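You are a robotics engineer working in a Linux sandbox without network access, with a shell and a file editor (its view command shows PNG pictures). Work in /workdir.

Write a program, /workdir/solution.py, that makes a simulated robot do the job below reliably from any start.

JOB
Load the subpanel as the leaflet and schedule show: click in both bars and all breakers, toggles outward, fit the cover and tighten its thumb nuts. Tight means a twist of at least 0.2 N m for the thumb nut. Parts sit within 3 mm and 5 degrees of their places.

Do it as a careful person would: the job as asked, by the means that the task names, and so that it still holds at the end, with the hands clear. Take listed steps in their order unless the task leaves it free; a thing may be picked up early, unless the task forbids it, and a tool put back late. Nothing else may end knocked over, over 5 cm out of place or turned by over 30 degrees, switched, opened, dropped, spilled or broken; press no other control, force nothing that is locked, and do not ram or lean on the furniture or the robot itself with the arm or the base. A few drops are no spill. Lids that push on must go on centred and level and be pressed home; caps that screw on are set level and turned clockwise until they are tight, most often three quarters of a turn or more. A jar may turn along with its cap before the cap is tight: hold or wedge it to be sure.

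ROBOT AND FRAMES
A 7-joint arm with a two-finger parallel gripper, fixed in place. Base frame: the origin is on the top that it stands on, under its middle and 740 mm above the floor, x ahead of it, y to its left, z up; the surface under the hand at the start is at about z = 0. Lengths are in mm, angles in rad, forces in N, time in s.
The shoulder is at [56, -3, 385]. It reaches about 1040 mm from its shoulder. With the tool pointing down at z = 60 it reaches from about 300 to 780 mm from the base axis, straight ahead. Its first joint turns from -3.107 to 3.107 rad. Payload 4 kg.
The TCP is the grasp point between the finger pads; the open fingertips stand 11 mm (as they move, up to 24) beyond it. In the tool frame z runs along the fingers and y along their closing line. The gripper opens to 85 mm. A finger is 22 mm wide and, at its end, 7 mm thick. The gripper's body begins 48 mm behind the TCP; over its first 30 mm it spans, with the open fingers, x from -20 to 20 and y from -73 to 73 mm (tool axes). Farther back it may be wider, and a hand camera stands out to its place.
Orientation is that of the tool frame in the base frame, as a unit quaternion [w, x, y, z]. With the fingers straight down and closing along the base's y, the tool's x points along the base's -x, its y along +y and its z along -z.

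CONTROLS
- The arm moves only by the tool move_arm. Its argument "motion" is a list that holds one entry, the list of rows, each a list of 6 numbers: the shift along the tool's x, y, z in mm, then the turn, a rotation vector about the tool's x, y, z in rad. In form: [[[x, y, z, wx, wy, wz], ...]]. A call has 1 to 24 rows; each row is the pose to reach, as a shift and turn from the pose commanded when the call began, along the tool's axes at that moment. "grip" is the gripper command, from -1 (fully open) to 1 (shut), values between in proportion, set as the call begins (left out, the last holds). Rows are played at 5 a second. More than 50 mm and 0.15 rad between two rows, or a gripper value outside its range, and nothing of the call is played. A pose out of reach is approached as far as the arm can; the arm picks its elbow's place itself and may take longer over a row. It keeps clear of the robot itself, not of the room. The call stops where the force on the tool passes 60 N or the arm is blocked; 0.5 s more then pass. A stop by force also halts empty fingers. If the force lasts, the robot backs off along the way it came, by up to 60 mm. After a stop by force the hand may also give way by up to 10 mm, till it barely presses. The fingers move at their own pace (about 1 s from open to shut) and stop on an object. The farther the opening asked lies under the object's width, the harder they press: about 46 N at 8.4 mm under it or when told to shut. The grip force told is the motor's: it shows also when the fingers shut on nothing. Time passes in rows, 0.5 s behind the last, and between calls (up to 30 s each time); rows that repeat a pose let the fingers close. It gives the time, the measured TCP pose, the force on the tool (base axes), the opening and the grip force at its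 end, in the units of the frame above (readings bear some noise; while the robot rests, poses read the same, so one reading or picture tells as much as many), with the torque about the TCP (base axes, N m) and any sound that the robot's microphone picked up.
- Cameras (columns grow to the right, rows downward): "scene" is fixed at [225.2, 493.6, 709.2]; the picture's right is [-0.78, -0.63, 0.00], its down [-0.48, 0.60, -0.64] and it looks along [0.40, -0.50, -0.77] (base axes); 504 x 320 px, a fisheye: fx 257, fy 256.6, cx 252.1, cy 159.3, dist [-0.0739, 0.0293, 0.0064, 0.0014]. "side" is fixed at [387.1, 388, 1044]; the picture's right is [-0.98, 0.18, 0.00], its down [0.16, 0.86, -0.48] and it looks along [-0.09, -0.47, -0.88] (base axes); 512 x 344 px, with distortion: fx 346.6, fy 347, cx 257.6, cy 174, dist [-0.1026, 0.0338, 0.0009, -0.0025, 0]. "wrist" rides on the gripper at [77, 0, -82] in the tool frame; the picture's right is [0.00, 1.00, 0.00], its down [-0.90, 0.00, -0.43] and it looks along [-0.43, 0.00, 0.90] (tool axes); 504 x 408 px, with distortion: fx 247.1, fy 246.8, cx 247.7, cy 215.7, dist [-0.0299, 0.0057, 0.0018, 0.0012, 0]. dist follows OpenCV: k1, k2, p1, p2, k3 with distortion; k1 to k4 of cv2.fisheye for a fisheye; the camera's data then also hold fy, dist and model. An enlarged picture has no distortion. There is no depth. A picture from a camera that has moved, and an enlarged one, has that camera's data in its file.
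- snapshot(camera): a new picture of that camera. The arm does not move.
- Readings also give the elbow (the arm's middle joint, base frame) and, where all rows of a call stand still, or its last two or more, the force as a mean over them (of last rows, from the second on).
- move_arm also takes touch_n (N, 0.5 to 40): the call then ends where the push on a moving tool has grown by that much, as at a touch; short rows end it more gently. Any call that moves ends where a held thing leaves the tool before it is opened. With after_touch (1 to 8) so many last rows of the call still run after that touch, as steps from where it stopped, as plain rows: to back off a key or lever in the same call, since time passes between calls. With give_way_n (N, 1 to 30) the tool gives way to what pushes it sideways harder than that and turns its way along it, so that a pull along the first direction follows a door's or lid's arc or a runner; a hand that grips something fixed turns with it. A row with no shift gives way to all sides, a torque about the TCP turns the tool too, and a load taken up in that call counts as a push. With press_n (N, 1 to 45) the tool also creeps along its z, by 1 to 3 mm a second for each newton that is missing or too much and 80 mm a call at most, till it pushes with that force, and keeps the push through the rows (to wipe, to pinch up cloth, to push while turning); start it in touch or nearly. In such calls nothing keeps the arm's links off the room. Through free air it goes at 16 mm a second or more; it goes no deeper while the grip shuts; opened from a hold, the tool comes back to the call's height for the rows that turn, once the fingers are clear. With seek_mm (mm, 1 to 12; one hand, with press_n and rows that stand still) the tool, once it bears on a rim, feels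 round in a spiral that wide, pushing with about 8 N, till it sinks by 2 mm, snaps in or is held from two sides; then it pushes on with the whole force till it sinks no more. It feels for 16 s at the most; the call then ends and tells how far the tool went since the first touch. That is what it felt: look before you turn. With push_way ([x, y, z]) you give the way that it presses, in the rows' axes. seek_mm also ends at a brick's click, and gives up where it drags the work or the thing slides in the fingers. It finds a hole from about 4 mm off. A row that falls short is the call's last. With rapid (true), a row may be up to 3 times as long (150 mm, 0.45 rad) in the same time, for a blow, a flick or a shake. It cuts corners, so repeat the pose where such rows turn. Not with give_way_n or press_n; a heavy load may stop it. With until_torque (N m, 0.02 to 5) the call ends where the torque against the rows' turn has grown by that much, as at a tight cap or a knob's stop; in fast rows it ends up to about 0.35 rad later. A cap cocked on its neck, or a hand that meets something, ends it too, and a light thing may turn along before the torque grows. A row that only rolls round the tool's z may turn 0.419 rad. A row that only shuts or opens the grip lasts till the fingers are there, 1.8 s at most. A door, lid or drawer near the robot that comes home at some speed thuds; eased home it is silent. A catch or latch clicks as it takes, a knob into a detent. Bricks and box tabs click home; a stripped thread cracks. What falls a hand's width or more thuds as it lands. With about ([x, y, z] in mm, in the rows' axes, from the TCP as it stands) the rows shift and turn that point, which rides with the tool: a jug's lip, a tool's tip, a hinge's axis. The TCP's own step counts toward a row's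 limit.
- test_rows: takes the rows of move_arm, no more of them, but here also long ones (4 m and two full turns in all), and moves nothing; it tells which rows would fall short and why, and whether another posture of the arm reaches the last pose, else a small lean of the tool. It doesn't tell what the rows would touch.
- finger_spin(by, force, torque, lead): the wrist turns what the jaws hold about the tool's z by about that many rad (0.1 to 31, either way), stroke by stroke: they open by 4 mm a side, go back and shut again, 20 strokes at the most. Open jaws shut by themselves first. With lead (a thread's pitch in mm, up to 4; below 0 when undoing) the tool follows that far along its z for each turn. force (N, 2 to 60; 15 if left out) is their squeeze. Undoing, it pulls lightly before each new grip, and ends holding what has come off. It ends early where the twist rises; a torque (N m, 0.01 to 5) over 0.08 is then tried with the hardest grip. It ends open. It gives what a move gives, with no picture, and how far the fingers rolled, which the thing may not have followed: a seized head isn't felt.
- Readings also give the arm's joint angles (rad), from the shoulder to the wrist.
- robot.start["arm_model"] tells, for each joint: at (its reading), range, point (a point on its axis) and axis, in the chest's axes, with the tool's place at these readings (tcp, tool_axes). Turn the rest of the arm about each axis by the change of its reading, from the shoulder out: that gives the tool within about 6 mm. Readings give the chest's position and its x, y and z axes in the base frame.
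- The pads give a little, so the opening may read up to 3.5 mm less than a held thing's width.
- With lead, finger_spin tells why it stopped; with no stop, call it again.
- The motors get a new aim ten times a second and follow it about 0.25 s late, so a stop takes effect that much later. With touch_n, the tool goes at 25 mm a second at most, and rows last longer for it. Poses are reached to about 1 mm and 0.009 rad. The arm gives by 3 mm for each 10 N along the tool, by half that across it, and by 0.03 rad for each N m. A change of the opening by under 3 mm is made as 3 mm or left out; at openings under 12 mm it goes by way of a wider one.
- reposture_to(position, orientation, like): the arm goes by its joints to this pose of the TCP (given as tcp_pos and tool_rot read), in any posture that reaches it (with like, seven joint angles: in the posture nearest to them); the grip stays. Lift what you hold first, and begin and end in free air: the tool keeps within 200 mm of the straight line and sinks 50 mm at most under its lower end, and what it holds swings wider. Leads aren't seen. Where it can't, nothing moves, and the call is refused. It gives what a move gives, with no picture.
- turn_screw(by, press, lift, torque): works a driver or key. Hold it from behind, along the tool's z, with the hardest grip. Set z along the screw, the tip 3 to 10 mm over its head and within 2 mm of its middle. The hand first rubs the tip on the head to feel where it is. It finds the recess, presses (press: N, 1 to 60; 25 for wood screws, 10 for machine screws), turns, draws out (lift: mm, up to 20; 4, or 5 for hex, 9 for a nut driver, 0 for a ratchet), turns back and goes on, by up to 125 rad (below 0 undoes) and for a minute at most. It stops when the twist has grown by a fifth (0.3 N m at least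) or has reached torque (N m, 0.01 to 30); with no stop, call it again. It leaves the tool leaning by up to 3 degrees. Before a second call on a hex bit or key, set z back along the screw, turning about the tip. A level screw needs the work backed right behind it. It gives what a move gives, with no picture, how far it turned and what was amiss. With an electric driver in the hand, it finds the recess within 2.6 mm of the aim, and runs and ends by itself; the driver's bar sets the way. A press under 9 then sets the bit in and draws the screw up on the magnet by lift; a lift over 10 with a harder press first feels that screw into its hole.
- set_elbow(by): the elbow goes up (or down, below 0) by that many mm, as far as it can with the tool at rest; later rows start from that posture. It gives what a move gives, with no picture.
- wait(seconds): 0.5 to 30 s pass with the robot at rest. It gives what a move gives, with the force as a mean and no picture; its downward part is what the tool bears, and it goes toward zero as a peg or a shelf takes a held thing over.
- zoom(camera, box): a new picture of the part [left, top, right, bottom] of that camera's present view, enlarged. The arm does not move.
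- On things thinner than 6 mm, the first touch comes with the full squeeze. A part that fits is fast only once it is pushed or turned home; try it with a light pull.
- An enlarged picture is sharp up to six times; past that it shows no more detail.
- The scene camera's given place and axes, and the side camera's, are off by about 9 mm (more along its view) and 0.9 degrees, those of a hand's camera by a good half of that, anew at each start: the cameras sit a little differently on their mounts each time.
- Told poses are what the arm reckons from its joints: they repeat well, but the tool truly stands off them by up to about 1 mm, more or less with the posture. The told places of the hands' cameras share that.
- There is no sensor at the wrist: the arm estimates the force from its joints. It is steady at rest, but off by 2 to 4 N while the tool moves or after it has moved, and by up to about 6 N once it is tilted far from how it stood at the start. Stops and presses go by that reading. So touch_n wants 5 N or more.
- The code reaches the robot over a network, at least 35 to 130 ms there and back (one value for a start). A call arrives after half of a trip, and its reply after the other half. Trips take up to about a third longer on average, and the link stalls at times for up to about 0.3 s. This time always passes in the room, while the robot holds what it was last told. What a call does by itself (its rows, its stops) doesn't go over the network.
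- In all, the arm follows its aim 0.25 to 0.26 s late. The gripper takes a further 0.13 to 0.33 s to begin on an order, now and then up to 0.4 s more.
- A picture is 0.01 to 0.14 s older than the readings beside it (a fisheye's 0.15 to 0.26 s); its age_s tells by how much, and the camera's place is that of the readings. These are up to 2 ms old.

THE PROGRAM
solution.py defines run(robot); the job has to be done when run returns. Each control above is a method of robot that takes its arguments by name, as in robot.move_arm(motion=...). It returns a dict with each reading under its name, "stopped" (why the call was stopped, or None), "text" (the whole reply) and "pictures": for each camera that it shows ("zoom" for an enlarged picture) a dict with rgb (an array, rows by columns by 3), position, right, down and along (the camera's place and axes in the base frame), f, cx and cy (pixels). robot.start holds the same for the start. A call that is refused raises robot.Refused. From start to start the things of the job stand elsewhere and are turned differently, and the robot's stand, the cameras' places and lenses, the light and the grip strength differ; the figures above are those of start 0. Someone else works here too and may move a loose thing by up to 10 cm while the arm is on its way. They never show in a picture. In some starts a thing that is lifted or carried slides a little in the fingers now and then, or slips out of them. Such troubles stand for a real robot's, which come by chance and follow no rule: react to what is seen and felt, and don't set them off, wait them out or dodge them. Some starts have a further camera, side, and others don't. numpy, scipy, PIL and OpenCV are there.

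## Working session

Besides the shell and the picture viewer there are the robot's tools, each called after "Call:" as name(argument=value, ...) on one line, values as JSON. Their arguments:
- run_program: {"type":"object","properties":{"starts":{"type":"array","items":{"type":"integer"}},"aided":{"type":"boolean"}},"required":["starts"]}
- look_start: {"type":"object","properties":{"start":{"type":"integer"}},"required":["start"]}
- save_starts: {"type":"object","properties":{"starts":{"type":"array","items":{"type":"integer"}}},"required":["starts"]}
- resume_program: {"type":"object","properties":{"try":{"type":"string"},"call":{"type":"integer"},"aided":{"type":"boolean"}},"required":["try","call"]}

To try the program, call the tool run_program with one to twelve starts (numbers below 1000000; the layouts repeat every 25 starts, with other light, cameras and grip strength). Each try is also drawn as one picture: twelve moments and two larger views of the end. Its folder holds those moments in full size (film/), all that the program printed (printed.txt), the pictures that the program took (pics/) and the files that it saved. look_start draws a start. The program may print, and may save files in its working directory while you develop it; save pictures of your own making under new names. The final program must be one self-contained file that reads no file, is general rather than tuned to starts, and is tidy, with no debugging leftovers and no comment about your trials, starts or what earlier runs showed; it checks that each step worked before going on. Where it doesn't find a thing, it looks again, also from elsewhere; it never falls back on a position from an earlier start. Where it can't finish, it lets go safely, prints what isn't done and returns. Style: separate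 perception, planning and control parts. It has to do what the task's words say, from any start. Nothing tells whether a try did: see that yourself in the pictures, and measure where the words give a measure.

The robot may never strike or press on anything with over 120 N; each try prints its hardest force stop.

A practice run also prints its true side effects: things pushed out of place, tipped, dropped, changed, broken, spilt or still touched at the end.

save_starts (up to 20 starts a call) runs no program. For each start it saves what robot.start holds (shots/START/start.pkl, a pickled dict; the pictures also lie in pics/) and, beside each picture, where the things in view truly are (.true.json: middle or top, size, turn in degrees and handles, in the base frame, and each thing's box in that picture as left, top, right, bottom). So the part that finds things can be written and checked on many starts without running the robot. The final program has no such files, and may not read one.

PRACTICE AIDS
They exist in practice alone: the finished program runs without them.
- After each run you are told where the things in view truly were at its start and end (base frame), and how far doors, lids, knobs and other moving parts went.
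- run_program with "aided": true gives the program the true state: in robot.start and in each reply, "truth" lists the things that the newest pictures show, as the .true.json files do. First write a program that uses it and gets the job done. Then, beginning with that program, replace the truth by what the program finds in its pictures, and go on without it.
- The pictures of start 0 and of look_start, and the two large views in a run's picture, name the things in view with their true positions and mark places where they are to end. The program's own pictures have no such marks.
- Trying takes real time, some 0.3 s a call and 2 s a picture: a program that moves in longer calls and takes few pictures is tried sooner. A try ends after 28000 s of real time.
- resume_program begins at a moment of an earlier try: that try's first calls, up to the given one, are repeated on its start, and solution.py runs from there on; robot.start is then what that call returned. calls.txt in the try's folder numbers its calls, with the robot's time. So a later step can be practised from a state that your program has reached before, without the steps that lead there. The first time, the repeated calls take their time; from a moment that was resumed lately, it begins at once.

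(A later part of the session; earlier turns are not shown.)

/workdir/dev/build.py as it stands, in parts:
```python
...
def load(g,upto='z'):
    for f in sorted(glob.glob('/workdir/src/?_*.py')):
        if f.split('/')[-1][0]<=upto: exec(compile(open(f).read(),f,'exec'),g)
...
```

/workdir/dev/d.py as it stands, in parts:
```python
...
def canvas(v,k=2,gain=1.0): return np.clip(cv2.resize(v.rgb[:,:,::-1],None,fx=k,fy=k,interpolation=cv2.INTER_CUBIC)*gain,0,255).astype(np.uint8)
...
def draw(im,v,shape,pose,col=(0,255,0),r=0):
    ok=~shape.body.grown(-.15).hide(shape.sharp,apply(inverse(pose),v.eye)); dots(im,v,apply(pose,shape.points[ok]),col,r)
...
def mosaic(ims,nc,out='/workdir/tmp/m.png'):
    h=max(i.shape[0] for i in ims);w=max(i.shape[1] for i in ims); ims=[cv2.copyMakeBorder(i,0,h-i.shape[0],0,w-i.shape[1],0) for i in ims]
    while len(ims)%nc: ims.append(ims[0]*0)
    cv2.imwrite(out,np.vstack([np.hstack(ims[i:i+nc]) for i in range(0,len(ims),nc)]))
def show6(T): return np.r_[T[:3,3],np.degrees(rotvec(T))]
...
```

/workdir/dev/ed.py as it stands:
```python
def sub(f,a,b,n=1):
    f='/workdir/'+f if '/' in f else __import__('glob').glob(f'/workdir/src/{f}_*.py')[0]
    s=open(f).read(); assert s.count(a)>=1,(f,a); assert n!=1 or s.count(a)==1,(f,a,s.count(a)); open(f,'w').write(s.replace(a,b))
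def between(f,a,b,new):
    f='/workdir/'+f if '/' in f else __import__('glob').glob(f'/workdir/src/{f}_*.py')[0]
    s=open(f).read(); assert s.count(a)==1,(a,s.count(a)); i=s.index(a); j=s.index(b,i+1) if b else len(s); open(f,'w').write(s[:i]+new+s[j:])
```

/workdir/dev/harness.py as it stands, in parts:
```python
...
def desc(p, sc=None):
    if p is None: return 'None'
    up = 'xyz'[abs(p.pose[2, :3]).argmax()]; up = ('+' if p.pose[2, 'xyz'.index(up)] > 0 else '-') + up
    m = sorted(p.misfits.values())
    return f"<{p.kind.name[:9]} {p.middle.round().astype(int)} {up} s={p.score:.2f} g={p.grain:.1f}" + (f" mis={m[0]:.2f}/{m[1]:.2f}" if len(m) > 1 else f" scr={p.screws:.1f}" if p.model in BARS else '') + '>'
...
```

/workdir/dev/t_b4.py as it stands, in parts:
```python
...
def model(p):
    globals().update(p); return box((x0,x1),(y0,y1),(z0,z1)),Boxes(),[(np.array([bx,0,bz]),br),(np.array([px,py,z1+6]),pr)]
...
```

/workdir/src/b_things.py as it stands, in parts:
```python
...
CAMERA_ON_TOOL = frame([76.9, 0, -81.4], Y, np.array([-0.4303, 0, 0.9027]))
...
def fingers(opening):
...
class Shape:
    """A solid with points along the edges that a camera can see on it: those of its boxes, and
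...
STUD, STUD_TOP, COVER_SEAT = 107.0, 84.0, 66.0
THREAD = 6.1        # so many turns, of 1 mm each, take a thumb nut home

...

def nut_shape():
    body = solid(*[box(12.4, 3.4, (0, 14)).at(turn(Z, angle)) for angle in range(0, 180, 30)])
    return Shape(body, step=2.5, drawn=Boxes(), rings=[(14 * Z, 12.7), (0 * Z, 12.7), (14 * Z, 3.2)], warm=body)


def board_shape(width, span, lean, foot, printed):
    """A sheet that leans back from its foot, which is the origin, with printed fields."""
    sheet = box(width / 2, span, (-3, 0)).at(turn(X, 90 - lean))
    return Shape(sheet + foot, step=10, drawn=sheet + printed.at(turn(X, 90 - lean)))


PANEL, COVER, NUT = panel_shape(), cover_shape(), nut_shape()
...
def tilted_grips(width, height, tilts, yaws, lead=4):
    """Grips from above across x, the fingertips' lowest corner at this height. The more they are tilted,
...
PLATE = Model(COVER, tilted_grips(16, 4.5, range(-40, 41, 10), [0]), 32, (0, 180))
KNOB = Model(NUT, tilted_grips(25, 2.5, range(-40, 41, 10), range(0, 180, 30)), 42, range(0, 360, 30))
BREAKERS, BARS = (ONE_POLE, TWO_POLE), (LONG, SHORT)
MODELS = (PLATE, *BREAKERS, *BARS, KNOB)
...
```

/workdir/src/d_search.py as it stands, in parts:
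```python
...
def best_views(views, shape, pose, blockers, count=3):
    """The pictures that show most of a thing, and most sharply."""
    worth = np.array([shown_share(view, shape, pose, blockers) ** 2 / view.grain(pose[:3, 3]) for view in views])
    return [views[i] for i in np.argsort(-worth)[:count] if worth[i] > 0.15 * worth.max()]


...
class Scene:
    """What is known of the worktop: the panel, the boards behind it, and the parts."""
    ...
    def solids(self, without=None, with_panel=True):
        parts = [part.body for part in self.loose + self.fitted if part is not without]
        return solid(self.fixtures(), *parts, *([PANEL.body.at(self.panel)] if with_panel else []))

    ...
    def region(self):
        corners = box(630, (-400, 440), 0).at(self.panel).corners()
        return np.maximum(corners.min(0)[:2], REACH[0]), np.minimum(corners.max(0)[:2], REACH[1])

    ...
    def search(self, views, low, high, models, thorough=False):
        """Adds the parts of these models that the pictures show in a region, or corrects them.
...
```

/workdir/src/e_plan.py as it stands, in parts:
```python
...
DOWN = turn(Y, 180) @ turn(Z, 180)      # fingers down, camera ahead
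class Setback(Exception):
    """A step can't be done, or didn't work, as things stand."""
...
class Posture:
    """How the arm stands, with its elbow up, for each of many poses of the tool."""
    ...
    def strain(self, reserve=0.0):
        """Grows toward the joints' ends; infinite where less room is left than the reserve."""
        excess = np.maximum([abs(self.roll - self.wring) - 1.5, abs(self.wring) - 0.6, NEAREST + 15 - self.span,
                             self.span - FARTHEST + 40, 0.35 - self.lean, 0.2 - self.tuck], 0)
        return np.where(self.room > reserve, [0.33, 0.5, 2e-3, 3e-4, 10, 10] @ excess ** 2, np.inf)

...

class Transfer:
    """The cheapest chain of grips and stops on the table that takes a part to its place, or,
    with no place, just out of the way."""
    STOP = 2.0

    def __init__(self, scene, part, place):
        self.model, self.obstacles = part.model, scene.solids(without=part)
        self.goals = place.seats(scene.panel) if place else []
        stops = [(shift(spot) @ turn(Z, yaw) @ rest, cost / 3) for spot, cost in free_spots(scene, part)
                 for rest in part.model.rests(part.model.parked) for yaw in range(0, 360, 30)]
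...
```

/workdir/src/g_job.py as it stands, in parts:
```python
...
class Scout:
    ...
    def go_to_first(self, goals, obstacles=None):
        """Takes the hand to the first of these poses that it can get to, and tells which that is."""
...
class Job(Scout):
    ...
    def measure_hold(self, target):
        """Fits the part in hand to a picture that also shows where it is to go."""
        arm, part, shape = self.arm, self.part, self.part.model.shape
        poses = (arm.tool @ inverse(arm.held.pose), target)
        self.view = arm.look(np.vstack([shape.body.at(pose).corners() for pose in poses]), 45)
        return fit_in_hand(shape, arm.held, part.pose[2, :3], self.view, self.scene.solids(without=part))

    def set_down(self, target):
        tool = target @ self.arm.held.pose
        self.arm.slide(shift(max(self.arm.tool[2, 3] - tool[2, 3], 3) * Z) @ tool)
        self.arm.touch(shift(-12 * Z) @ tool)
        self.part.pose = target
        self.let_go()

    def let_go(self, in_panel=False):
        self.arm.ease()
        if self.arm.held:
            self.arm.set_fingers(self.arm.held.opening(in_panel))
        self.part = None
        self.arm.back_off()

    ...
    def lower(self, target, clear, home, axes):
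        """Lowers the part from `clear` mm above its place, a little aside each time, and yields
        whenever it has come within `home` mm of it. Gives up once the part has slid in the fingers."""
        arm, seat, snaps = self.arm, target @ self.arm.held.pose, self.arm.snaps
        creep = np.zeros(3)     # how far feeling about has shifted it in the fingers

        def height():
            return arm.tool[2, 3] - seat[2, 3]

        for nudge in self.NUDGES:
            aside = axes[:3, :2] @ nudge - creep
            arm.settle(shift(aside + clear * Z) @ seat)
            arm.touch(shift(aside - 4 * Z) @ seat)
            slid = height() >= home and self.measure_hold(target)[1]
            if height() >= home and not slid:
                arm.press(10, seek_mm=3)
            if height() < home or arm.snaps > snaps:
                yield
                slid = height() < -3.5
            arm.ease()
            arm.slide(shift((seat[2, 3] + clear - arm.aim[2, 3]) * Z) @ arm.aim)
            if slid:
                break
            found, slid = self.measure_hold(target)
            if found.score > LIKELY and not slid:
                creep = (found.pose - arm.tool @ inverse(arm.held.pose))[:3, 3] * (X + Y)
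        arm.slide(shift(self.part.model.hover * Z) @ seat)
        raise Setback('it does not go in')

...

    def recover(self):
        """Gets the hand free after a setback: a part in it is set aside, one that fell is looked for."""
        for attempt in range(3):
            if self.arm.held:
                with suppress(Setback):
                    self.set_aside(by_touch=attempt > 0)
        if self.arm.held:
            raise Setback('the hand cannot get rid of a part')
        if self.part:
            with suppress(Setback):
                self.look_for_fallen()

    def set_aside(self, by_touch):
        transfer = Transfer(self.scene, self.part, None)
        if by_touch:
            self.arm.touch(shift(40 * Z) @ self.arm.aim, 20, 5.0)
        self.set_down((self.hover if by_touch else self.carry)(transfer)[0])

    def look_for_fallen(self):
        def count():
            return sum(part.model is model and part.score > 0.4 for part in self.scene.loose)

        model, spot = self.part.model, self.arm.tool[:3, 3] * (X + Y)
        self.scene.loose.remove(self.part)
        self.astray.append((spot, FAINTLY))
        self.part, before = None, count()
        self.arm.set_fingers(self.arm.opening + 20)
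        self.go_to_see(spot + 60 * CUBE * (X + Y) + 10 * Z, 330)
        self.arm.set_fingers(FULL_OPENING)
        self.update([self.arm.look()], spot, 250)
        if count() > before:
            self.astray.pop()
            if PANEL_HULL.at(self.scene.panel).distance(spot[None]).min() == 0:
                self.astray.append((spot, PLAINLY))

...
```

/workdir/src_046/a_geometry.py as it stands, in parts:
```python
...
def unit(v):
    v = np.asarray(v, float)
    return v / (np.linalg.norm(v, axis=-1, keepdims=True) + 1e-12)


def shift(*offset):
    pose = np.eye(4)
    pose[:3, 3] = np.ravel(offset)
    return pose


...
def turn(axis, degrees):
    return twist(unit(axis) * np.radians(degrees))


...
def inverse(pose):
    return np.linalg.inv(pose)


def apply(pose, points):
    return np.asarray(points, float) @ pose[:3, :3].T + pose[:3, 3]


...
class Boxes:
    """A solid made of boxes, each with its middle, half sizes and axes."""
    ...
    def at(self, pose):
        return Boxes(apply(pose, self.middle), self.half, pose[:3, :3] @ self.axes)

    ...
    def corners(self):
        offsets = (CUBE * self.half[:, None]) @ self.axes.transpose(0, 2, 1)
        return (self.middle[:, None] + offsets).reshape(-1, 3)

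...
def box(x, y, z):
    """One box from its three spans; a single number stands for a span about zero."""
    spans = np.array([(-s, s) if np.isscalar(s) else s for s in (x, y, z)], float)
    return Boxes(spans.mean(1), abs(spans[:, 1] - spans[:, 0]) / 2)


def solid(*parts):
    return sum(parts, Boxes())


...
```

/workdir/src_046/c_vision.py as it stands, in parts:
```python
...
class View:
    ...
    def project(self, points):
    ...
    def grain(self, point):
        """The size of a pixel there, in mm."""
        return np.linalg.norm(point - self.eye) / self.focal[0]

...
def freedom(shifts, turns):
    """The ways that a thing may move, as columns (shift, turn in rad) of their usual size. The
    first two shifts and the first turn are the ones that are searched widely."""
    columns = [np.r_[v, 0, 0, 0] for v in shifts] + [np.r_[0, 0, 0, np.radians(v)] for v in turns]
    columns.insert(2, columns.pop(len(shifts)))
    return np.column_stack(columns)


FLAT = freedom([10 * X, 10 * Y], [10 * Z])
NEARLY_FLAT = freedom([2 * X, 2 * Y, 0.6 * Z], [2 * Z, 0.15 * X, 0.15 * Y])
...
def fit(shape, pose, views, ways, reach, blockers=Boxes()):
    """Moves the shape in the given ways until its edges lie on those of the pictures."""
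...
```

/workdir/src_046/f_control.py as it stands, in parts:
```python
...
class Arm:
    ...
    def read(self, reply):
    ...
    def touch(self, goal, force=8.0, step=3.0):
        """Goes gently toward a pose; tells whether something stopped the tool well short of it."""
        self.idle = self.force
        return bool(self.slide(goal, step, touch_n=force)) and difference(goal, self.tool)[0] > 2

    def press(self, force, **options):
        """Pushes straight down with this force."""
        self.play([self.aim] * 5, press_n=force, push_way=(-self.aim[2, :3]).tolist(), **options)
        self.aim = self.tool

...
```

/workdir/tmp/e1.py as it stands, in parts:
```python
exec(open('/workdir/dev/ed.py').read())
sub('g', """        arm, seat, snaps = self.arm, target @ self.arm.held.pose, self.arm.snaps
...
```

```bash
cd /workdir && cp -r src src_049 && cat > tmp/n3.py <<'E'
import sys,re; sys.path.insert(0,'/workdir/dev'); from d import *
def shape(R,H,r):
    body = solid(*[box(R*.975, R*.26, (0, H)).at(turn(Z, angle)) for angle in range(0, 180, 30)])
    return Shape(body, step=1.5, drawn=Boxes(), rings=[(H * Z, R), (0 * Z, R), (H * Z, r)], warm=body)
keys=[(R,H,r) for R in (13.5,13.65,13.8) for H in (11,11.5,12) for r in (2.9,3.2,3.5)]; S={k:shape(*k) for k in keys}
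tot={k:[] for k in keys}; zs={k:[] for k in keys}
for r in sorted(glob.glob('/workdir/runs/049_*')+glob.glob('/workdir/runs/046_*')):
    L=open(r+'/log.txt').read().split('\n'); name=r.split('/')[-1]; k=0
    for l in L:
        if '=====' in l: k=int(l.split('=====')[1].split()[0])
        if k>=15 and 'fit take' in l:
            v=RV(name,int(l.split()[0])); ps=[p for p in v.scene.loose if p.model is KNOB]
            p=min(ps,key=lambda p:np.linalg.norm(p.middle-v.tool[:3,3])); 
            if p.pose[2,2]<.9: continue
            pose=p.pose.copy(); pose[2,3]=0
            for key in keys:
                f=fit(S[key],pose,[v],FLAT,4); tot[key].append(f.score); g=fit(S[key],f.pose,[v],NEARLY_FLAT,3); zs[key].append(g.pose[2,3])
for k in keys: print(k,np.mean(tot[k]).round(3),np.mean(zs[k]).round(2),np.std(zs[k]).round(2))
E
python tmp/n3.py | cut -c1-150; grep -n "def tilted_grips" -A16 src/b_things.py
```

```text
(13.5, 11, 2.9) 0.657 0.84 0.29
(13.5, 11, 3.2) 0.694 0.84 0.28
(13.5, 11, 3.5) 0.705 0.78 0.28
(13.5, 11.5, 2.9) 0.713 0.46 0.25
(13.5, 11.5, 3.2) 0.753 0.46 0.24
(13.5, 11.5, 3.5) 0.762 0.39 0.25
(13.5, 12, 2.9) 0.722 0.05 0.18
(13.5, 12, 3.2) 0.762 0.06 0.16
(13.5, 12, 3.5) 0.769 -0.0 0.17
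(13.65, 11, 2.9) 0.712 0.33 0.35
(13.65, 11, 3.2) 0.75 0.35 0.34
(13.65, 11, 3.5) 0.761 0.29 0.33
(13.65, 11.5, 2.9) 0.735 -0.07 0.3
(13.65, 11.5, 3.2) 0.775 -0.04 0.29
(13.65, 11.5, 3.5) 0.784 -0.1 0.29
(13.65, 12, 2.9) 0.707 -0.46 0.22
(13.65, 12, 3.2) 0.745 -0.42 0.2
(13.65, 12, 3.5) 0.752 -0.48 0.21
(13.8, 11, 2.9) 0.714 -0.19 0.4
(13.8, 11, 3.2) 0.753 -0.15 0.38
(13.8, 11, 3.5) 0.765 -0.19 0.37
(13.8, 11.5, 2.9) 0.702 -0.58 0.34
(13.8, 11.5, 3.2) 0.741 -0.53 0.33
(13.8, 11.5, 3.5) 0.751 -0.57 0.33
(13.8, 12, 2.9) 0.643 -0.93 0.25
(13.8, 12, 3.2) 0.679 -0.88 0.23
(13.8, 12, 3.5) 0.686 -0.92 0.24
222:def tilted_grips(width, height, tilts, yaws, lead=4):
223-    """Grips from above across x, the fingertips' lowest corner at this height. The more they are tilted,
224-    the farther past the middle they reach, by `lead`."""
225-    grips = []
226-    for tilt, yaw in itertools.product(tilts, yaws):
227-        (sin, cos), spin = sine_cosine(tilt), turn(Z, yaw)
228-        tip = -np.clip(lead * sin, -7, 7) * Y + (height + 11 * abs(sin)) * Z
229-        grips += pinches(apply(spin, X), width, apply(spin, sin * Y + cos * Z), apply(spin, tip), 2 * sin ** 2)
230-    return grips
231-
232-
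233-@dataclass(eq=False)
234-class Model:
235-    """A shape of part, with the ways that it can be gripped, lie on the table, and be turned in its place."""
236-    shape: Shape
237-    grips: list
238-    hover: float                # how far over its place it is held to be measured
```

```bash
cd /workdir && python - <<'E'
exec(open('/workdir/dev/ed.py').read())
between('b',"def nut_shape():","def board_shape",'''def nut_shape():
    body = solid(*[box(13.2, 3.5, (0, 12)).at(turn(Z, angle)) for angle in range(0, 180, 30)])
    return Shape(body, step=2.5, drawn=Boxes(), rings=[(12 * Z, 13.55), (0 * Z, 13.55), (12 * Z, 3.4)], warm=body)


''')
sub('b',"tilted_grips(25, 2.5, range(-40, 41, 10)","tilted_grips(25, 3, range(-40, 41, 10)")
sub('e','''class Transfer:
''','''def drop_offs(scene, part, held):
    """Poses of the tool, best first, from which a part can be lowered onto the table just as it is held."""
    reach = (fingers(int(held.width)) + part.model.shape.body.at(inverse(held.pose))).corners()[:, 2].max()
    tools = np.reshape([shift(spot + (reach + 25) * Z) @ turn(Z, yaw) @ DOWN
                        for spot, _ in free_spots(scene, part) for yaw in range(0, 360, 90)], (-1, 4, 4))
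    return tools[np.argsort(Posture(tools).strain())] if len(tools) else tools


class Transfer:
''')
between('g',"    def recover(self):","    def look_for_fallen(self):",'''    def recover(self):
        """Gets the hand free after a setback: a part in it is set aside, one that fell is looked for."""
        for attempt, way in enumerate((self.set_aside, self.set_aside, self.shed, self.shed)):
            with suppress(Setback):
                if self.arm.held and attempt:
                    self.arm.touch(shift(40 * Z) @ self.arm.aim, 20, 5.0)
                if self.arm.held:
                    way(measured=not attempt)
        if self.arm.held:
            raise Setback('the hand cannot get rid of a part')
        if self.part:
            with suppress(Setback):
                self.look_for_fallen()

    def set_aside(self, measured):
        self.set_down((self.carry if measured else self.hover)(Transfer(self.scene, self.part, None))[0])

''')
sub('g','''        for attempt, way in enumerate((self.set_aside, self.set_aside, self.shed, self.shed)):
            with suppress(Setback):
                if self.arm.held and attempt:
                    self.arm.touch(shift(40 * Z) @ self.arm.aim, 20, 5.0)
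                if self.arm.held:
                    way(measured=not attempt)
''','''        for attempt in range(4):
            if self.arm.held:
                with suppress(Setback):
                    self.set_aside(attempt)
''')
between('g',"    def set_aside(self, measured):","    def look_for_fallen(self):",'''    def set_aside(self, attempt):
        """Lays the part in hand flat on the table; at later attempts unmeasured, and at last just as it is held."""
        arm, part = self.arm, self.part
        if attempt:
            arm.touch(shift(40 * Z) @ arm.aim, 20, 5.0)
        if attempt < 2:
            return self.set_down((self.hover if attempt else self.carry)(Transfer(self.scene, part, None))[0])
        self.go_to_first(drop_offs(self.scene, part, arm.held))
        arm.touch(shift(-50 * Z) @ arm.aim)
        part.pose = arm.tool @ inverse(arm.held.pose)
        self.let_go()

''')
sub('g','''            arm.touch(shift(aside - 4 * Z) @ seat)
            slid = height() >= home and self.measure_hold(target)[1]
            if height() >= home and not slid:
                arm.press(10, seek_mm=3)
            if height() < home or arm.snaps > snaps:
''','''            arm.touch(shift(aside - 4 * Z) @ seat, step=2.0)
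            slid = height() >= home and self.measure_hold(target)[1]
            if height() >= home and not slid:
                arm.press(10, seek_mm=3)
            if height() < home + 1.5 and not slid or arm.snaps > snaps:
''')
sub('g','''        """Lowers the part from `clear` mm above its place, a little aside each time, and yields
        whenever it has come within `home` mm of it. Gives up once the part has slid in the fingers."""''',
'''        """Lowers the part from `clear` mm above its place, a little aside each time, and feels about unless it
        comes within `home` mm of it. Yields whenever it ends about that near; gives up once it has slid."""''')
E
sed -n '/^class Part/,/^class Scene/p' src/d_search.py; sed -n '/^class Scene/,$p' src/d_search.py
```

```text
class Part:
    model: Model
    pose: np.ndarray
    score: float = 0.0
    misfits: dict = field(default_factory=dict)     # how badly it suits each kind
    grain: float = np.inf                           # mm per pixel in the sharpest picture of it
    screws: float = 0.0                             # how clearly a bar's screws were seen

    @property
    def kind(self):
        return min(self.misfits, key=self.misfits.get)

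    @property
    def sharp(self):
        return self.grain < (1.5 if self.model is PLATE else 1.0)

    @property
    def lodged(self):
        """Whether it lies on or against something, and not flat on the table."""
        return abs(self.pose[2, :3]).max() < 0.999 or self.body.corners()[:, 2].min() > 3.5

    @property
    def middle(self):
        return apply(self.pose, self.model.shape.middle)

    @property
    def body(self):
        return self.model.shape.body.at(self.pose)

    @property
    def hull(self):
        """The body, with the cover counted as one block."""
        return box(145, 125, (0, 18)).at(self.pose) if self.model is PLATE else self.body


def leading(guesses):
    """The guesses that are promising and not far behind a rival at the same spot."""
    middles, scores = np.array([guess.middle[:2] for guess in guesses]), np.array([guess.score for guess in guesses])
    return [guess for guess, middle in zip(guesses, middles)
            if guess.score > max(0.3, scores[np.linalg.norm(middles - middle, axis=1) < 25].max() - 0.12)]


def judge(model, guess, views, blockers, table):
    """Fits a part near the guess. An upright breaker has the same outline either way round."""
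    views = best_views(views, model.shape, guess, blockers)
    yaws = (0, 180) if model in BREAKERS and guess[2, 2] > 0.9 else (0,)
    return max((score_part(model, guess @ turn(Z, yaw), views, blockers, table) for yaw in yaws),
               key=lambda part: part.score)


def score_part(model, guess, views, blockers, table):
    """The part that fits near the guess, scored by its edges and its colours."""
    shape = model.shape
    found = fit(shape, guess, views, FLAT, 5, blockers)
    part = Part(model, found.pose, misfits={kind: 0.0 for kind in KINDS if kind.model is model})
    shades = face_shades(part.body[:2] if model in BREAKERS else part.body, 0.7, part.body + blockers, views)
    if found.score > 0.2 and len(shades):
        tint = [0, 1, model is KNOB] if len(shape.warm) else [0, -1, 0]     # brass that glares turns yellow
        tinted = (shades - table) @ tint > 0.08
        part.score = found.score * min(1, found.seen / 0.2) * min(1, tinted.mean() / 0.7)
        part.grain = min(view.grain(part.middle) for view in views)
    if part.score and model in BREAKERS:
        part.misfits = breaker_misfits(model, part.pose, views, blockers, table)
        part.score -= 0.25 * min(part.misfits[part.kind], 0.8)
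    if part.score and model in BARS:
        part.screws = screw_evidence(shape, part.pose, views, blockers)
        if part.screws < 0:
            part.pose, part.screws = part.pose @ about(8.5 * Z, turn(Y, 180)), -part.screws
    return part


class Scene:
class Scene:
    """What is known of the worktop: the panel, the boards behind it, and the parts."""
    FAMILIES = ((PLATE,), BREAKERS, (LONG,), (SHORT,), (KNOB,))

    def __init__(self, table):
        self.table = table
        self.panel, self.boards = None, {}
        self.loose, self.fitted = [], []
        self.vanished = []      # parts that were no longer where they had been seen

    def fixtures(self):
        return solid(STAND, FENCE.at(self.panel), *(shape.body.at(pose) for shape, pose in self.boards.items()))

    def solids(self, without=None, with_panel=True):
        parts = [part.body for part in self.loose + self.fitted if part is not without]
        return solid(self.fixtures(), *parts, *([PANEL.body.at(self.panel)] if with_panel else []))

    def assembly(self):
        """The shape of the panel with the bars and the breakers that are in it."""
        parts = solid(*(part.body for part in self.fitted if part.model in BARS + BREAKERS)).at(inverse(self.panel))
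        return Shape(PANEL.body + parts, step=7, bevel=0.35, drawn=PANEL.drawn + parts)

    def count_fitted(self, part, seat):
        part.pose = seat
        self.loose.remove(part)
        self.fitted.append(part)

    def move_panel(self, pose):
        """Takes over a newer sighting of the panel, which stays flat on the table."""
        pose = flattened(pose)
        for part in self.fitted:
            part.pose = pose @ inverse(self.panel) @ part.pose
        self.panel = pose

    def region(self):
        corners = box(630, (-400, 440), 0).at(self.panel).corners()
        return np.maximum(corners.min(0)[:2], REACH[0]), np.minimum(corners.max(0)[:2], REACH[1])

    def ground(self):
        """Points all over the part of the worktop where something may lie within reach."""
        points = apply(self.panel, [(x, y, 10) for x in range(-600, 601, 40) for y in range(-340, 421, 40)])
        taken = (self.fixtures() + PANEL_HULL.at(self.panel)).distance(points).min(0) < 15
        return points[~taken & (np.linalg.norm((points - SHOULDER)[:, :2], axis=1) < 900)]

    def candidates(self, kind, doubtful):
        """The loose parts that are of this kind, or may be for all that was seen of them."""
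        family = next(family for family in self.FAMILIES if kind.model in family)
        return [part for part in self.loose
                if part.kind is kind or part.model in family and (doubtful or not part.sharp)]

    def panel_guesses(self, views):
        return [found.pose for found in PlanMap(views, self.table, *REACH, 5.0).match(PANEL, SAME, 3)]

    def find_boards(self, views):
        """Looks for the leaflet and the schedule, which stand behind the panel and face its front."""
        guesses = [self.panel @ shift(x, y, 0) for x in range(-500, 501, 40) for y in range(200, 321, 40)]
        self.boards = {}
        for shape in (LEAFLET, SCHEDULE_BOARD):
            blockers = self.fixtures() + PANEL_HULL.at(self.panel)
            fits = [fit(shape, guess, best_views(views, shape, guess, blockers, 2), FLAT, 30, blockers)
                    for guess, gap in zip(guesses, shape.body.gaps(guesses, blockers)) if gap > -15]
            found = max(fits, key=lambda each: each.weight, default=Fit(SAME))
            if found.score > 0.35:
                self.boards[shape] = found.pose

    def track(self, views):
        """Refits the loose parts in view, and drops those that are no longer there."""
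        for part in self.loose:
            blockers = self.solids(without=part)
            if max(shown_share(view, part.model.shape, part.pose, blockers) for view in views) > 0.75:
                now = judge(part.model, part.pose, views, blockers, self.table)
                if now.score > LIKELY and now.grain < 1.5 * part.grain:
                    vars(part).update(vars(now))
                elif now.score < UNLIKELY:
                    self.vanished.append(part)
        self.loose = [part for part in self.loose if part not in self.vanished]

    def search(self, views, low, high, models, thorough=False):
        """Adds the parts of these models that the pictures show in a region, or corrects them.
        A thorough search also tries the places and the ways to lie that only a fall brings about."""
        fixed, plan = self.fixtures() + PANEL_HULL.at(self.panel), None
        for family in self.FAMILIES:
            if not any(model in models and self.due(model) for model in family):
                continue
            if PLATE in family:
                self.search_map(PlanMap(views, self.table, low, high, 5.0, fixed), family, thorough)
            else:
                plan = plan or PlanMap(views, self.table, low, high, 3.0, fixed if thorough else fixed + self.cover())
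                self.search_map(plan, family, thorough)
        for model in MODELS:
            if sum(part.model is model and part.score > SURE for part in self.loose) >= self.due(model):
                self.loose = [part for part in self.loose if part.model is not model or part.score > SURE]

    def search_space(self, views, low, high, place, needed):
        """Adds and returns a part for this place that lies anyhow on or against the known things, if there is one."""
        def refit(pose):
            return fit(shape, fit(shape, pose, views, ANY_WAY, 5, solids).pose, views, ANY_WAY, 3, solids)

        def rests(poses, leeway):
            return abs(shape.body.gaps(poses, solids + TABLE)) < leeway

        model, shape, solids = place.kind.model, place.kind.model.shape, self.solids()
        solids = solids[solids.distance((low + high)[None] / 2)[:, 0] < np.linalg.norm(high - low)]
        space = SpaceMap(views, self.table, low, high, max(3.0, shape.radius / 25), solids)
        guesses = np.array(space.match(shape)[:3000])
        guesses = [*guesses[rests(guesses, 8)][:120], *place.seats(self.panel)[:2]]
        fits = sorted(map(refit, guesses), key=lambda each: -each.weight)[:10]
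        fits += [refit(each.pose @ about(shape.middle, turn(axis, 180))) for each in fits for axis in (X, Y, Z)]
        found = max((each for each in fits if rests(each.pose, 3.5)), key=lambda each: each.weight, default=Fit(SAME))
        if found.score > needed and (part := score_part(model, found.pose, views, solids, self.table)).score > UNLIKELY:
            self.loose.append(part)
            return part
        return None

    def due(self, model):
        """How many parts of this model are still to be fitted."""
        return sum(place.kind.model is model for place in PLACES) - sum(part.model is model for part in self.fitted)

    def cover(self):
        return solid(*(part.hull for part in self.loose if part.model is PLATE))

    def search_map(self, plan, family, thorough):
        guesses = [Part(model, found.pose, found.score) for model in family
                   for rest in model.rests(model.lying + model.fallen * thorough)
                   for found in plan.match(model.shape, rest, 20 if family is BREAKERS else 6)]
        rivals = {}
        for guess in leading([guess for guess in guesses if guess.body.gaps(SAME, plan.blockers)[0] > -7]):
            beside = [part.body for part in self.loose if part.body.gaps(SAME, guess.body)[0] > -4]
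            part = judge(guess.model, guess.pose, plan.views, solid(plan.blockers, *beside), self.table)
            rivals[part] = np.clip(guess.score - LIKELY, 0, 0.17) * (family is BREAKERS)
        for part in sorted(rivals, key=lambda rival: -rival.score):
            on_cover = part.model is not PLATE and part.body.gaps(SAME, self.cover())[0] < -3
            needed = SURE if on_cover else LIKELY - rivals[part]        # less where the plan speaks strongly for it
            if part.score > needed and part.body.gaps(SAME, plan.blockers)[0] > -3:
                self.admit(replace(part, pose=shift(2 * on_cover * Z) @ part.pose))

    def admit(self, part):
        """Takes a sighting in, unless it overlaps a part that is better founded."""
        def merit(sighting):
            return sighting.score * {LONG: 0.6, SHORT: 0.6, KNOB: 0.45}.get(sighting.model, 1)

        clashes = [other for other in self.loose if part.body.gaps(SAME, other.body)[0] < -4
                   or part.model is other.model is PLATE]
        if all(merit(part) > merit(other) and part.grain < 1.5 * other.grain for other in clashes):
            self.loose = [other for other in self.loose if other not in clashes] + [part]


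SURE, LIKELY, UNLIKELY = 0.5, 0.33, 0.2     # scores
PLAINLY, FAINTLY = 0.47, 0.4                # scores at which a part that may lie anyhow counts as seen
REACH = (-450, -950), (950, 950)
```

```bash
cd /workdir && python - <<'E'
exec(open('/workdir/dev/ed.py').read())
sub('g',"        part.pose = arm.tool @ inverse(arm.held.pose)\n        self.let_go()","        part.pose, part.score = arm.tool @ inverse(arm.held.pose), 0.0      # it may topple: any sighting is better\n        self.let_go()")
E
ls -t dev | head -30; cat > tmp/n4.py <<'E'
import sys,re; sys.path.insert(0,'/workdir/dev'); from d import *
# redo the survey's search on saved views and list nuts
for r in sorted(glob.glob('/workdir/runs/049_*')):
    name=r.split('/')[-1]; sc0,st=RS(name,0)
    V=RVS(name,0,st['calls'],st['mount']); V=[v for v in V if 'dist' in v.d]
    sc=Scene(sc0.table); sc.panel=sc0.panel; sc.boards=sc0.boards
    sc.search(V,*sc.region(),MODELS)
    print(name,len(V),len(sc0.loose),len(sc.loose),'old',*[desc(p) for p in sc0.loose if p.model is KNOB],'new',*[desc(p) for p in sc.loose if p.model is KNOB])
E
time python tmp/n4.py | sed 's/thumb nut //g' | cut -c1-260
```

```text
nutstat2.py
seatstat2.py
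seatstat.py
nutstat.py
cfg.py
harness.py
x_drop3.py
anom.py
x_drop2.py
t_sp2.py
lg.sh
t_sp.py
t_lg2.py
t_lg.py
t_any3.py
t_any.py
t_any2.py
t_true.py
drops.py
x_tight.py
probe_tail.py
t_inst.py
slips.py
presses.py
t_cal2.py
t_cal.py
x_drop.py
t_plan.py
t_skew2.py
t_drop.py
049_start400 22 16 16 old <[ 260 -435    6] +z s=0.72 g=1.5> <[ -13 -684    6] +z s=0.69 g=1.5> new <[ 261 -435    6] +z s=0.68 g=1.5> <[ -12 -683    6] +z s=0.55 g=1.5>
049_start401 24 17 17 old <[ 561 -230    6] +z s=0.55 g=1.5> <[ 431 -325    6] +z s=0.52 g=1.5> new <[ 559 -229    6] +z s=0.46 g=1.5> <[ 433 -323    6] +z s=0.38 g=1.5>
049_start402 23 17 17 old <[ 539 -138    6] +z s=0.63 g=1.6> <[465  10   6] +z s=0.59 g=1.5> new <[ 539 -139    6] +z s=0.51 g=1.6> <[464   8   6] +z s=0.48 g=1.5>
049_start403 24 17 17 old <[ 485 -327    6] +z s=0.65 g=1.5> <[465  85   6] +z s=0.62 g=1.7> new <[ 486 -327    6] +z s=0.64 g=1.5> <[466  83   6] +z s=0.50 g=1.7>
049_start404 20 17 17 old <[633  -4   6] +z s=0.71 g=1.4> <[ 671 -146    6] +z s=0.66 g=1.4> new <[633  -4   6] +z s=0.67 g=1.4> <[ 674 -147    6] +z s=0.53 g=1.4>
049_start405 21 17 17 old <[ 589 -304    6] +z s=0.73 g=1.5> <[ 448 -295    6] +z s=0.70 g=1.5> new <[ 589 -303    6] +z s=0.62 g=1.5> <[ 448 -294    6] +z s=0.52 g=1.5>
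049_start406 24 17 17 old <[ 529 -245    6] +z s=0.60 g=1.6> <[ 466 -234    6] +z s=0.55 g=1.5> new <[ 528 -244    6] +z s=0.44 g=1.6> <[ 467 -234    6] +z s=0.42 g=1.5>
049_start407 25 17 17 old <[ 451 -343    6] +z s=0.56 g=1.6> <[ 453 -222    6] +z s=0.53 g=1.5> new <[ 454 -223    6] +z s=0.47 g=1.5> <[ 453 -344    6] +z s=0.44 g=1.6>
049_start416 22 17 17 old <[ 522 -127    6] +z s=0.67 g=1.6> <[480   5   6] +z s=0.60 g=1.5> new <[ 522 -126    6] +z s=0.58 g=1.6> <[481   4   6] +z s=0.53 g=1.5>
049_start418 21 18 18 old <[564 -68   6] +z s=0.65 g=1.5> <[ 495 -133    6] +z s=0.64 g=1.6> new <[ 494 -132    6] +z s=0.58 g=1.6> <[566 -68   6] +z s=0.49 g=1.5>
real	1m5.170s
user	1m17.679s
sys	0m0.877s
```

```bash
cd /workdir && cat > tmp/n5.py <<'E'
import sys,re; sys.path.insert(0,'/workdir/dev'); from d import *
def shape(R,H,r):
    body = solid(*[box(R*.975, R*.26, (0, H)).at(turn(Z, angle)) for angle in range(0, 180, 30)])
    return Shape(body, step=2.5, drawn=Boxes(), rings=[(H * Z, R), (0 * Z, R), (H * Z, r)], warm=body)
Rs=np.arange(12.3,14.4,.3); Hs=[10,12,14,16]; S={(R,H):shape(R,H,3.3) for R in Rs for H in Hs}
ims=[]; tot=np.zeros((len(Rs),len(Hs))); N=0; tot1=tot.copy()
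def crop(im,v,P,k,h=150):
    c=(v.project(P)*k).astype(int); im=cv2.copyMakeBorder(im,h,h,h,h,0); return im[c[1]:c[1]+2*h,c[0]:c[0]+2*h]
for r in sorted(glob.glob('/workdir/runs/049_*')):
    name=r.split('/')[-1]; sc0,st=RS(name,0)
    V=RVS(name,0,st['calls'],st['mount']); V=[v for v in V if 'dist' in v.d]
    for p in sc0.loose:
        if p.model is KNOB:
            W=best_views(V,NUT,p.pose,Boxes()); N+=1
            tot+=np.array([[fit(S[R,H],p.pose,W,FLAT,5).score for H in Hs] for R in Rs])
            tot1+=np.array([[fit(S[R,H],p.pose,W[:1],FLAT,5).score for H in Hs] for R in Rs])
            v=W[0]; f=fit(NUT,p.pose,[v],FLAT,5); k=8; a=canvas(v,k); draw(a,v,NUT,f.pose,r=1); ims.append(crop(a,v,p.middle,k))
print(len(W),Hs)
for R,row,row1 in zip(Rs,tot/N,tot1/N): print(R.round(2),row,row1)
mosaic(ims[:12],4)
E
python tmp/n5.py; grep -n "def best_views" -A10 src/d_search.py
```

```text
3 [10, 12, 14, 16]
12.3 [0.44 0.51 0.55 0.55] [0.56 0.57 0.58 0.58]
12.6 [0.45 0.53 0.61 0.59] [0.61 0.64 0.66 0.65]
12.9 [0.47 0.53 0.63 0.61] [0.69 0.72 0.72 0.69]
13.2 [0.49 0.53 0.63 0.61] [0.75 0.76 0.73 0.69]
13.5 [0.49 0.52 0.6  0.57] [0.77 0.75 0.7  0.65]
13.8 [0.48 0.5  0.54 0.52] [0.72 0.68 0.62 0.57]
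14.1 [0.46 0.46 0.48 0.46] [0.64 0.6  0.55 0.51]
180:def best_views(views, shape, pose, blockers, count=3):
181-    """The pictures that show most of a thing, and most sharply."""
182-    worth = np.array([shown_share(view, shape, pose, blockers) ** 2 / view.grain(pose[:3, 3]) for view in views])
183-    return [views[i] for i in np.argsort(-worth)[:count] if worth[i] > 0.15 * worth.max()]
184-
185-
186-def face_shades(boxes, share, solids, views, steepest=-0.5):
187-    """The shades that pictures show on the faces of some boxes; `steepest` leaves out upright faces."""
188-    points, normals = boxes.faces(share)
189-    shades = [np.zeros((0, 3))]
190-    for view in views:
```

View /workdir/tmp/m.png

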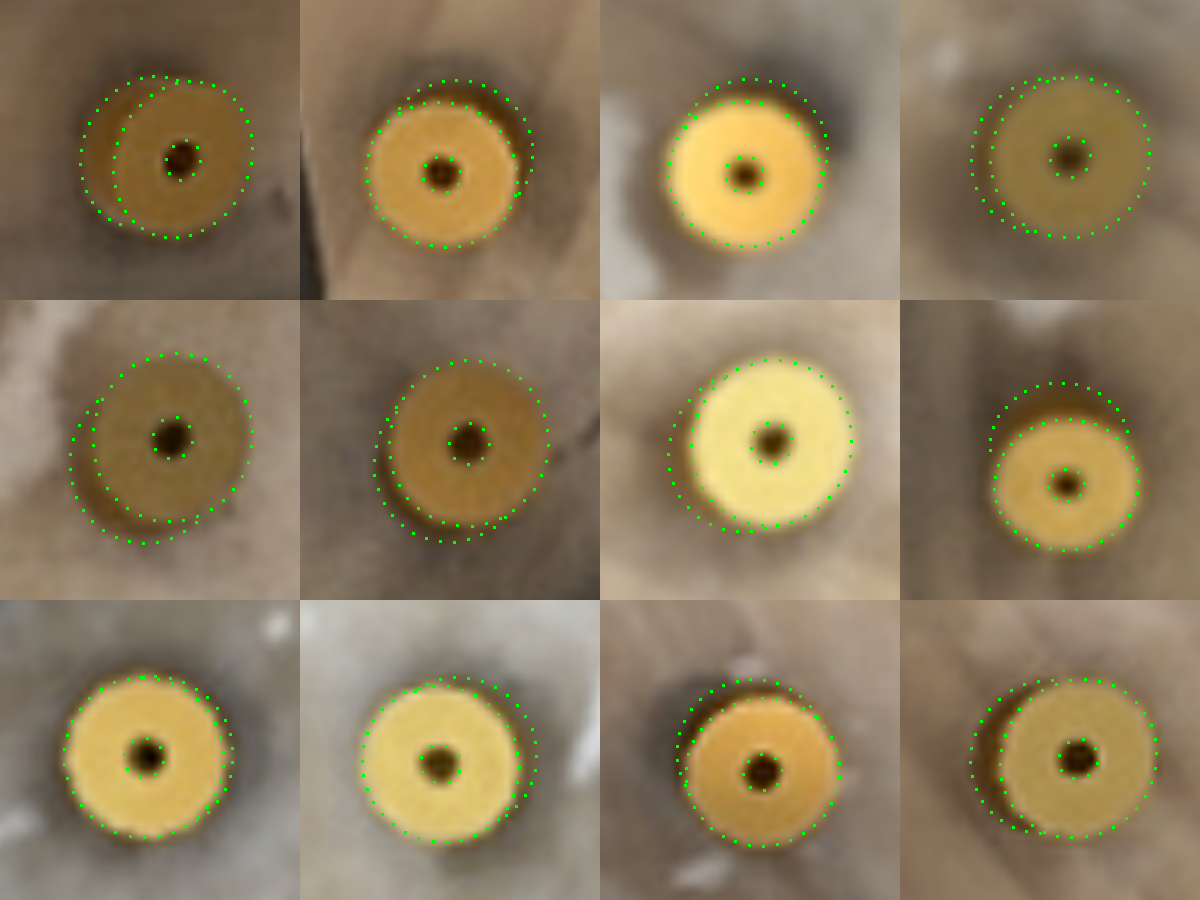

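```bash
cd /workdir && cat > tmp/n6.py <<'E'
import sys,re; sys.path.insert(0,'/workdir/dev'); from d import *
FREE=freedom([10*X,10*Y,3*Z],[10*Z])
for r in sorted(glob.glob('/workdir/runs/049_*')+glob.glob('/workdir/runs/046_*')):
    name=r.split('/')[-1]; sc0,st=RS(name,0)
    V=RVS(name,0,st['calls'],st['mount']); V=[v for v in V if 'dist' in v.d]
    out={}
    for p in sc0.loose:
        B=sc0.solids(without=p); W=best_views(V,p.model.shape,p.pose,B)
        f0=fit(p.model.shape,p.pose,W,FLAT,5,B); f=max((fit(p.model.shape,shift(dz*Z)@p.pose,W,FREE,5,B) for dz in (-2,0,2,4)),key=lambda f:f.score)
        key='nut' if p.model is KNOB else 'cov' if p.model is PLATE else 'bar' if p.model in BARS else 'brk'
        out.setdefault(key,[]).append((f.pose[2,3]-p.pose[2,3],f0.score,f.score))
    print(name,show6(st['mount']).round(1),*[f'{k} {np.median(out[k],axis=0).round(2)}' for k in sorted(out)])
E
python tmp/n6.py | sed 's/  */ /g'
```

```text
046_start339 [ 1.7 3.4 5. -0.2 -0.4 0.4] bar [-0.07 0.7 0.7 ] brk [-0.11 0.61 0.61] cov [1.41 0.71 0.75] nut [3.48 0.5 0.66]
046_start340 [ 2.5 -1.2 -0.6 0.1 -0.1 -0. ] bar [-0.08 0.72 0.72] brk [0.15 0.66 0.67] cov [0.55 0.79 0.79] nut [2.87 0.67 0.74]
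046_start341 [ 2.9 -1.7 -13.1 -0.3 0.3 -0.2] bar [-0.71 0.72 0.74] brk [-0.47 0.55 0.56] cov [0.37 0.72 0.72] nut [3.32 0.58 0.66]
046_start342 [-3.8 5.4 0.4 0.2 0.4 0.3] bar [-0.67 0.72 0.77] brk [-0.07 0.56 0.57] cov [0.33 0.75 0.75] nut [3.53 0.46 0.69]
046_start343 [-3.5 1.6 3.5 -0.1 0.1 -0.2] bar [-1.43 0.65 0.7 ] brk [0.17 0.61 0.61] cov [-0.03 0.76 0.76] nut [2.63 0.54 0.73]
046_start354 [ 2.4 2. 2.1 -0.3 0.3 0.4] bar [-0.47 0.73 0.74] brk [-0.5 0.67 0.67] cov [0.43 0.79 0.8 ] nut [3.06 0.62 0.77]
046_start358 [ 0.2 1.3 -6.8 -0.3 -0.5 -0.7] bar [0.84 0.75 0.76] brk [-0.12 0.54 0.55] cov [1.22 0.67 0.68] nut [2.42 0.52 0.63]
046_start360 [ 2.2 4.1 -4.5 -0.2 -0.3 -0. ] bar [0.18 0.63 0.67] brk [-0.06 0.59 0.59] cov [1.48 0.71 0.75] nut [2.91 0.5 0.64]
046_start363 [ 0.2 6. -5.9 -0.1 0.2 -0.5] bar [-0.28 0.69 0.71] brk [0.29 0.63 0.63] cov [0.78 0.76 0.76] nut [3.51 0.53 0.72]
046_start371 [ 4.1 0.4 7.6 0.6 0. -0.3] bar [-0.34 0.69 0.7 ] brk [-0.71 0.57 0.58] cov [0.58 0.73 0.74] nut [3.03 0.58 0.72]
049_start400 [-2.8 1. 2.5 -0.5 -0. -0.3] bar [0.36 0.72 0.73] brk [-0.46 0.61 0.63] cov [0.38 0.77 0.77] nut [2.86 0.65 0.76]
049_start401 [ 0.1 -0.6 2.4 -0. 0.1 -0.2] bar [-0.4 0.66 0.67] brk [0.09 0.52 0.52] cov [1.52 0.7 0.73] nut [3.41 0.42 0.6 ]
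049_start402 [ 7. -0.3 -13. -0.5 0. 0.8] bar [-0.18 0.71 0.71] brk [-0.03 0.65 0.66] cov [1.42 0.75 0.78] nut [3.23 0.49 0.6 ]
049_start403 [-2.9 1.7 -1.8 -0.4 0.3 -0.3] bar [-0.9 0.63 0.68] brk [0.91 0.52 0.53] cov [1.14 0.66 0.68] nut [2.98 0.6 0.7 ]
049_start404 [-2.2 -4. 3.9 0.2 -0.2 -0.3] bar [-0.05 0.73 0.74] brk [-0.97 0.58 0.61] cov [0.3 0.71 0.71] nut [3.01 0.59 0.75]
049_start405 [-3. -2.4 -1.1 0. -0.6 -0.2] bar [-0.54 0.77 0.78] brk [-0.67 0.65 0.66] cov [1.06 0.76 0.78] nut [2.89 0.57 0.74]
049_start406 [ 0.1 -4.8 0.3 -0.2 -0.6 -0.4] bar [-0.54 0.6 0.61] brk [-0.26 0.55 0.56] cov [0.63 0.68 0.69] nut [2.95 0.44 0.67]
049_start407 [-3.7 -0. -6.7 -0.2 0.1 -0.3] bar [0.58 0.65 0.66] brk [-0.64 0.55 0.55] cov [1.82 0.64 0.68] nut [3.58 0.46 0.64]
049_start416 [ 4.7 -1.3 -9.2 -0.3 -0.1 0. ] bar [-0.31 0.74 0.75] brk [-0.4 0.56 0.57] cov [0.51 0.74 0.75] nut [2.74 0.55 0.67]
049_start418 [-0.8 4.6 -3.5 -0.1 0. -0.4] bar [0.44 0.59 0.6 ] brk [0.34 0.61 0.63] cov [1.55 0.68 0.71] nut [2.59 0.54 0.64]
```

```bash
cd /workdir && cat > tmp/n7.py <<'E'
import sys,re; sys.path.insert(0,'/workdir/dev'); from d import *
def shape(R,L,H):
    body = solid(*[box(R*.975, R*.26, (L, H)).at(turn(Z, angle)) for angle in range(0, 180, 30)])
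    return Shape(body, step=2, drawn=Boxes(), rings=[(H * Z, R), (L * Z, R), (H * Z, 3.3)], warm=body)
keys=[(R,L,H) for R in (12.9,13.1,13.3,13.5) for L in (0,2,3,4,5) for H in (13,14,15,16)]; S={k:shape(*k) for k in keys}
tot={k:[] for k in keys}; ims=[]
for r in sorted(glob.glob('/workdir/runs/049_*')):
    L=open(r+'/log.txt').read().split('\n'); name=r.split('/')[-1]; k=0
    for l in L:
        if '=====' in l: k=int(l.split('=====')[1].split()[0])
        if 'inspect ->' in l: ni=int(l.split()[0])
        if k>=15 and 'fit take' in l:
            v=RV(name,int(l.split()[0])); ps=[p for p in v.scene.loose if p.model is KNOB]
            p=min(ps,key=lambda p:np.linalg.norm(p.middle-v.tool[:3,3])); 
            if p.pose[2,2]<.9: continue
            pose=p.pose.copy(); pose[2,3]=0; W=[v,RV(name,ni)]
            for key in keys: tot[key].append(fit(S[key],pose,W,FLAT,4).score)
for k in sorted(keys,key=lambda k:-np.mean(tot[k]))[:12]: print(k,np.mean(tot[k]).round(3))
E
python tmp/n7.py; ls runs/049_start407 | grep -v "^v0" | head -40 | tr '\n' ' '; ls runs/049_start407/film | tr '\n' ' '
```

```text
(13.3, 4, 15) 0.716
(13.3, 5, 15) 0.7
(13.1, 5, 16) 0.693
(13.3, 5, 16) 0.693
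(13.1, 4, 15) 0.689
(13.1, 4, 16) 0.687
(13.3, 3, 15) 0.681
(13.1, 3, 15) 0.672
(13.3, 4, 16) 0.669
(13.5, 5, 15) 0.665
(13.5, 4, 15) 0.661
(13.3, 2, 15) 0.658
calls.txt film film.png log.txt pics printed.txt solution.py state00.pkl state01.pkl state02.pkl state03.pkl state04.pkl state05.pkl state06.pkl state07.pkl state08.pkl state09.pkl state10.pkl state11.pkl state12.pkl state13.pkl state14.pkl state15.pkl state16.pkl 00_0s.png 01_48s.png 02_114s.png 03_170s.png 04_290s.png 05_408s.png 06_629s.png 07_878s.png 08_1085s.png 09_1274s.png 10_1572s.png 11_1781s.png 
```

```bash
cd /workdir && cat > tmp/n8.py <<'E'
import sys,re; sys.path.insert(0,'/workdir/dev'); from d import *
def crop(im,v,P,k,h=200):
    c=(v.project(P)*k).astype(int); im=cv2.copyMakeBorder(im,h,h,h,h,0); return im[c[1]:c[1]+2*h,c[0]:c[0]+2*h]
found=[]
for r in sorted(glob.glob('/workdir/runs/04[3-9]_*')):
    name=r.split('/')[-1]
    if not glob.glob(r+'/log.txt'): continue
    L=open(r+'/log.txt').read().split('\n'); k=0
    for l in L:
        if '=====' in l: k=int(l.split('=====')[1].split()[0])
        if k>=15 and ('in_hand' in l or 'fit take' in l):
            n=int(l.split()[0])
            try: d=pickle.load(open(f'{r}/v{n:04d}.pkl','rb'))
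            except: continue
            tool=d['told']@inverse(CAMERA_ON_TOOL); P=apply(tool,15*Z); s=unit(P-d['told'][:3,3])
            found.append((-s[2],name,n,P,l[12:70]))
found.sort(key=lambda f:f[0]); ims=[]
for c,name,n,P,l in found[:6]:
    v=RV(name,n); print(name,n,np.degrees(np.arccos(c)).round(),l)
    if 'take' in l: P=apply(v.tool,50*Z)
    k=9*v.grain(P); ims.append(crop(canvas(v,k,1.3),v,P,k))
mosaic(ims,3)
E
python tmp/n8.py
```

```text
045_start349 1033 79.0    fit take s=0.19 seen=0.63 [ 1.3  0.9 -0.4 -0.1  0.  -0.
049_start401 954 69.0    fit take s=0.57 seen=0.89 [ 0.2 -0.6  1.8  0.1  0.  -0.
049_start403 874 69.0    in_hand s=0.53 seen=0.74 w=62 [ 1.4  0.9  0.4 -0.   0.1
045_start334 818 69.0    in_hand s=0.52 seen=0.74 w=59 [ 0.5 -1.7  0.6  0.   0. 
045_start334 811 69.0    fit take s=0.59 seen=0.89 [ 0.1 -1.1  1.6  0.1  0.1  0.
049_start403 879 69.0    in_hand s=0.60 seen=0.76 w=86 [-0.2 -0.2 -0.1  0.  -0. 
```

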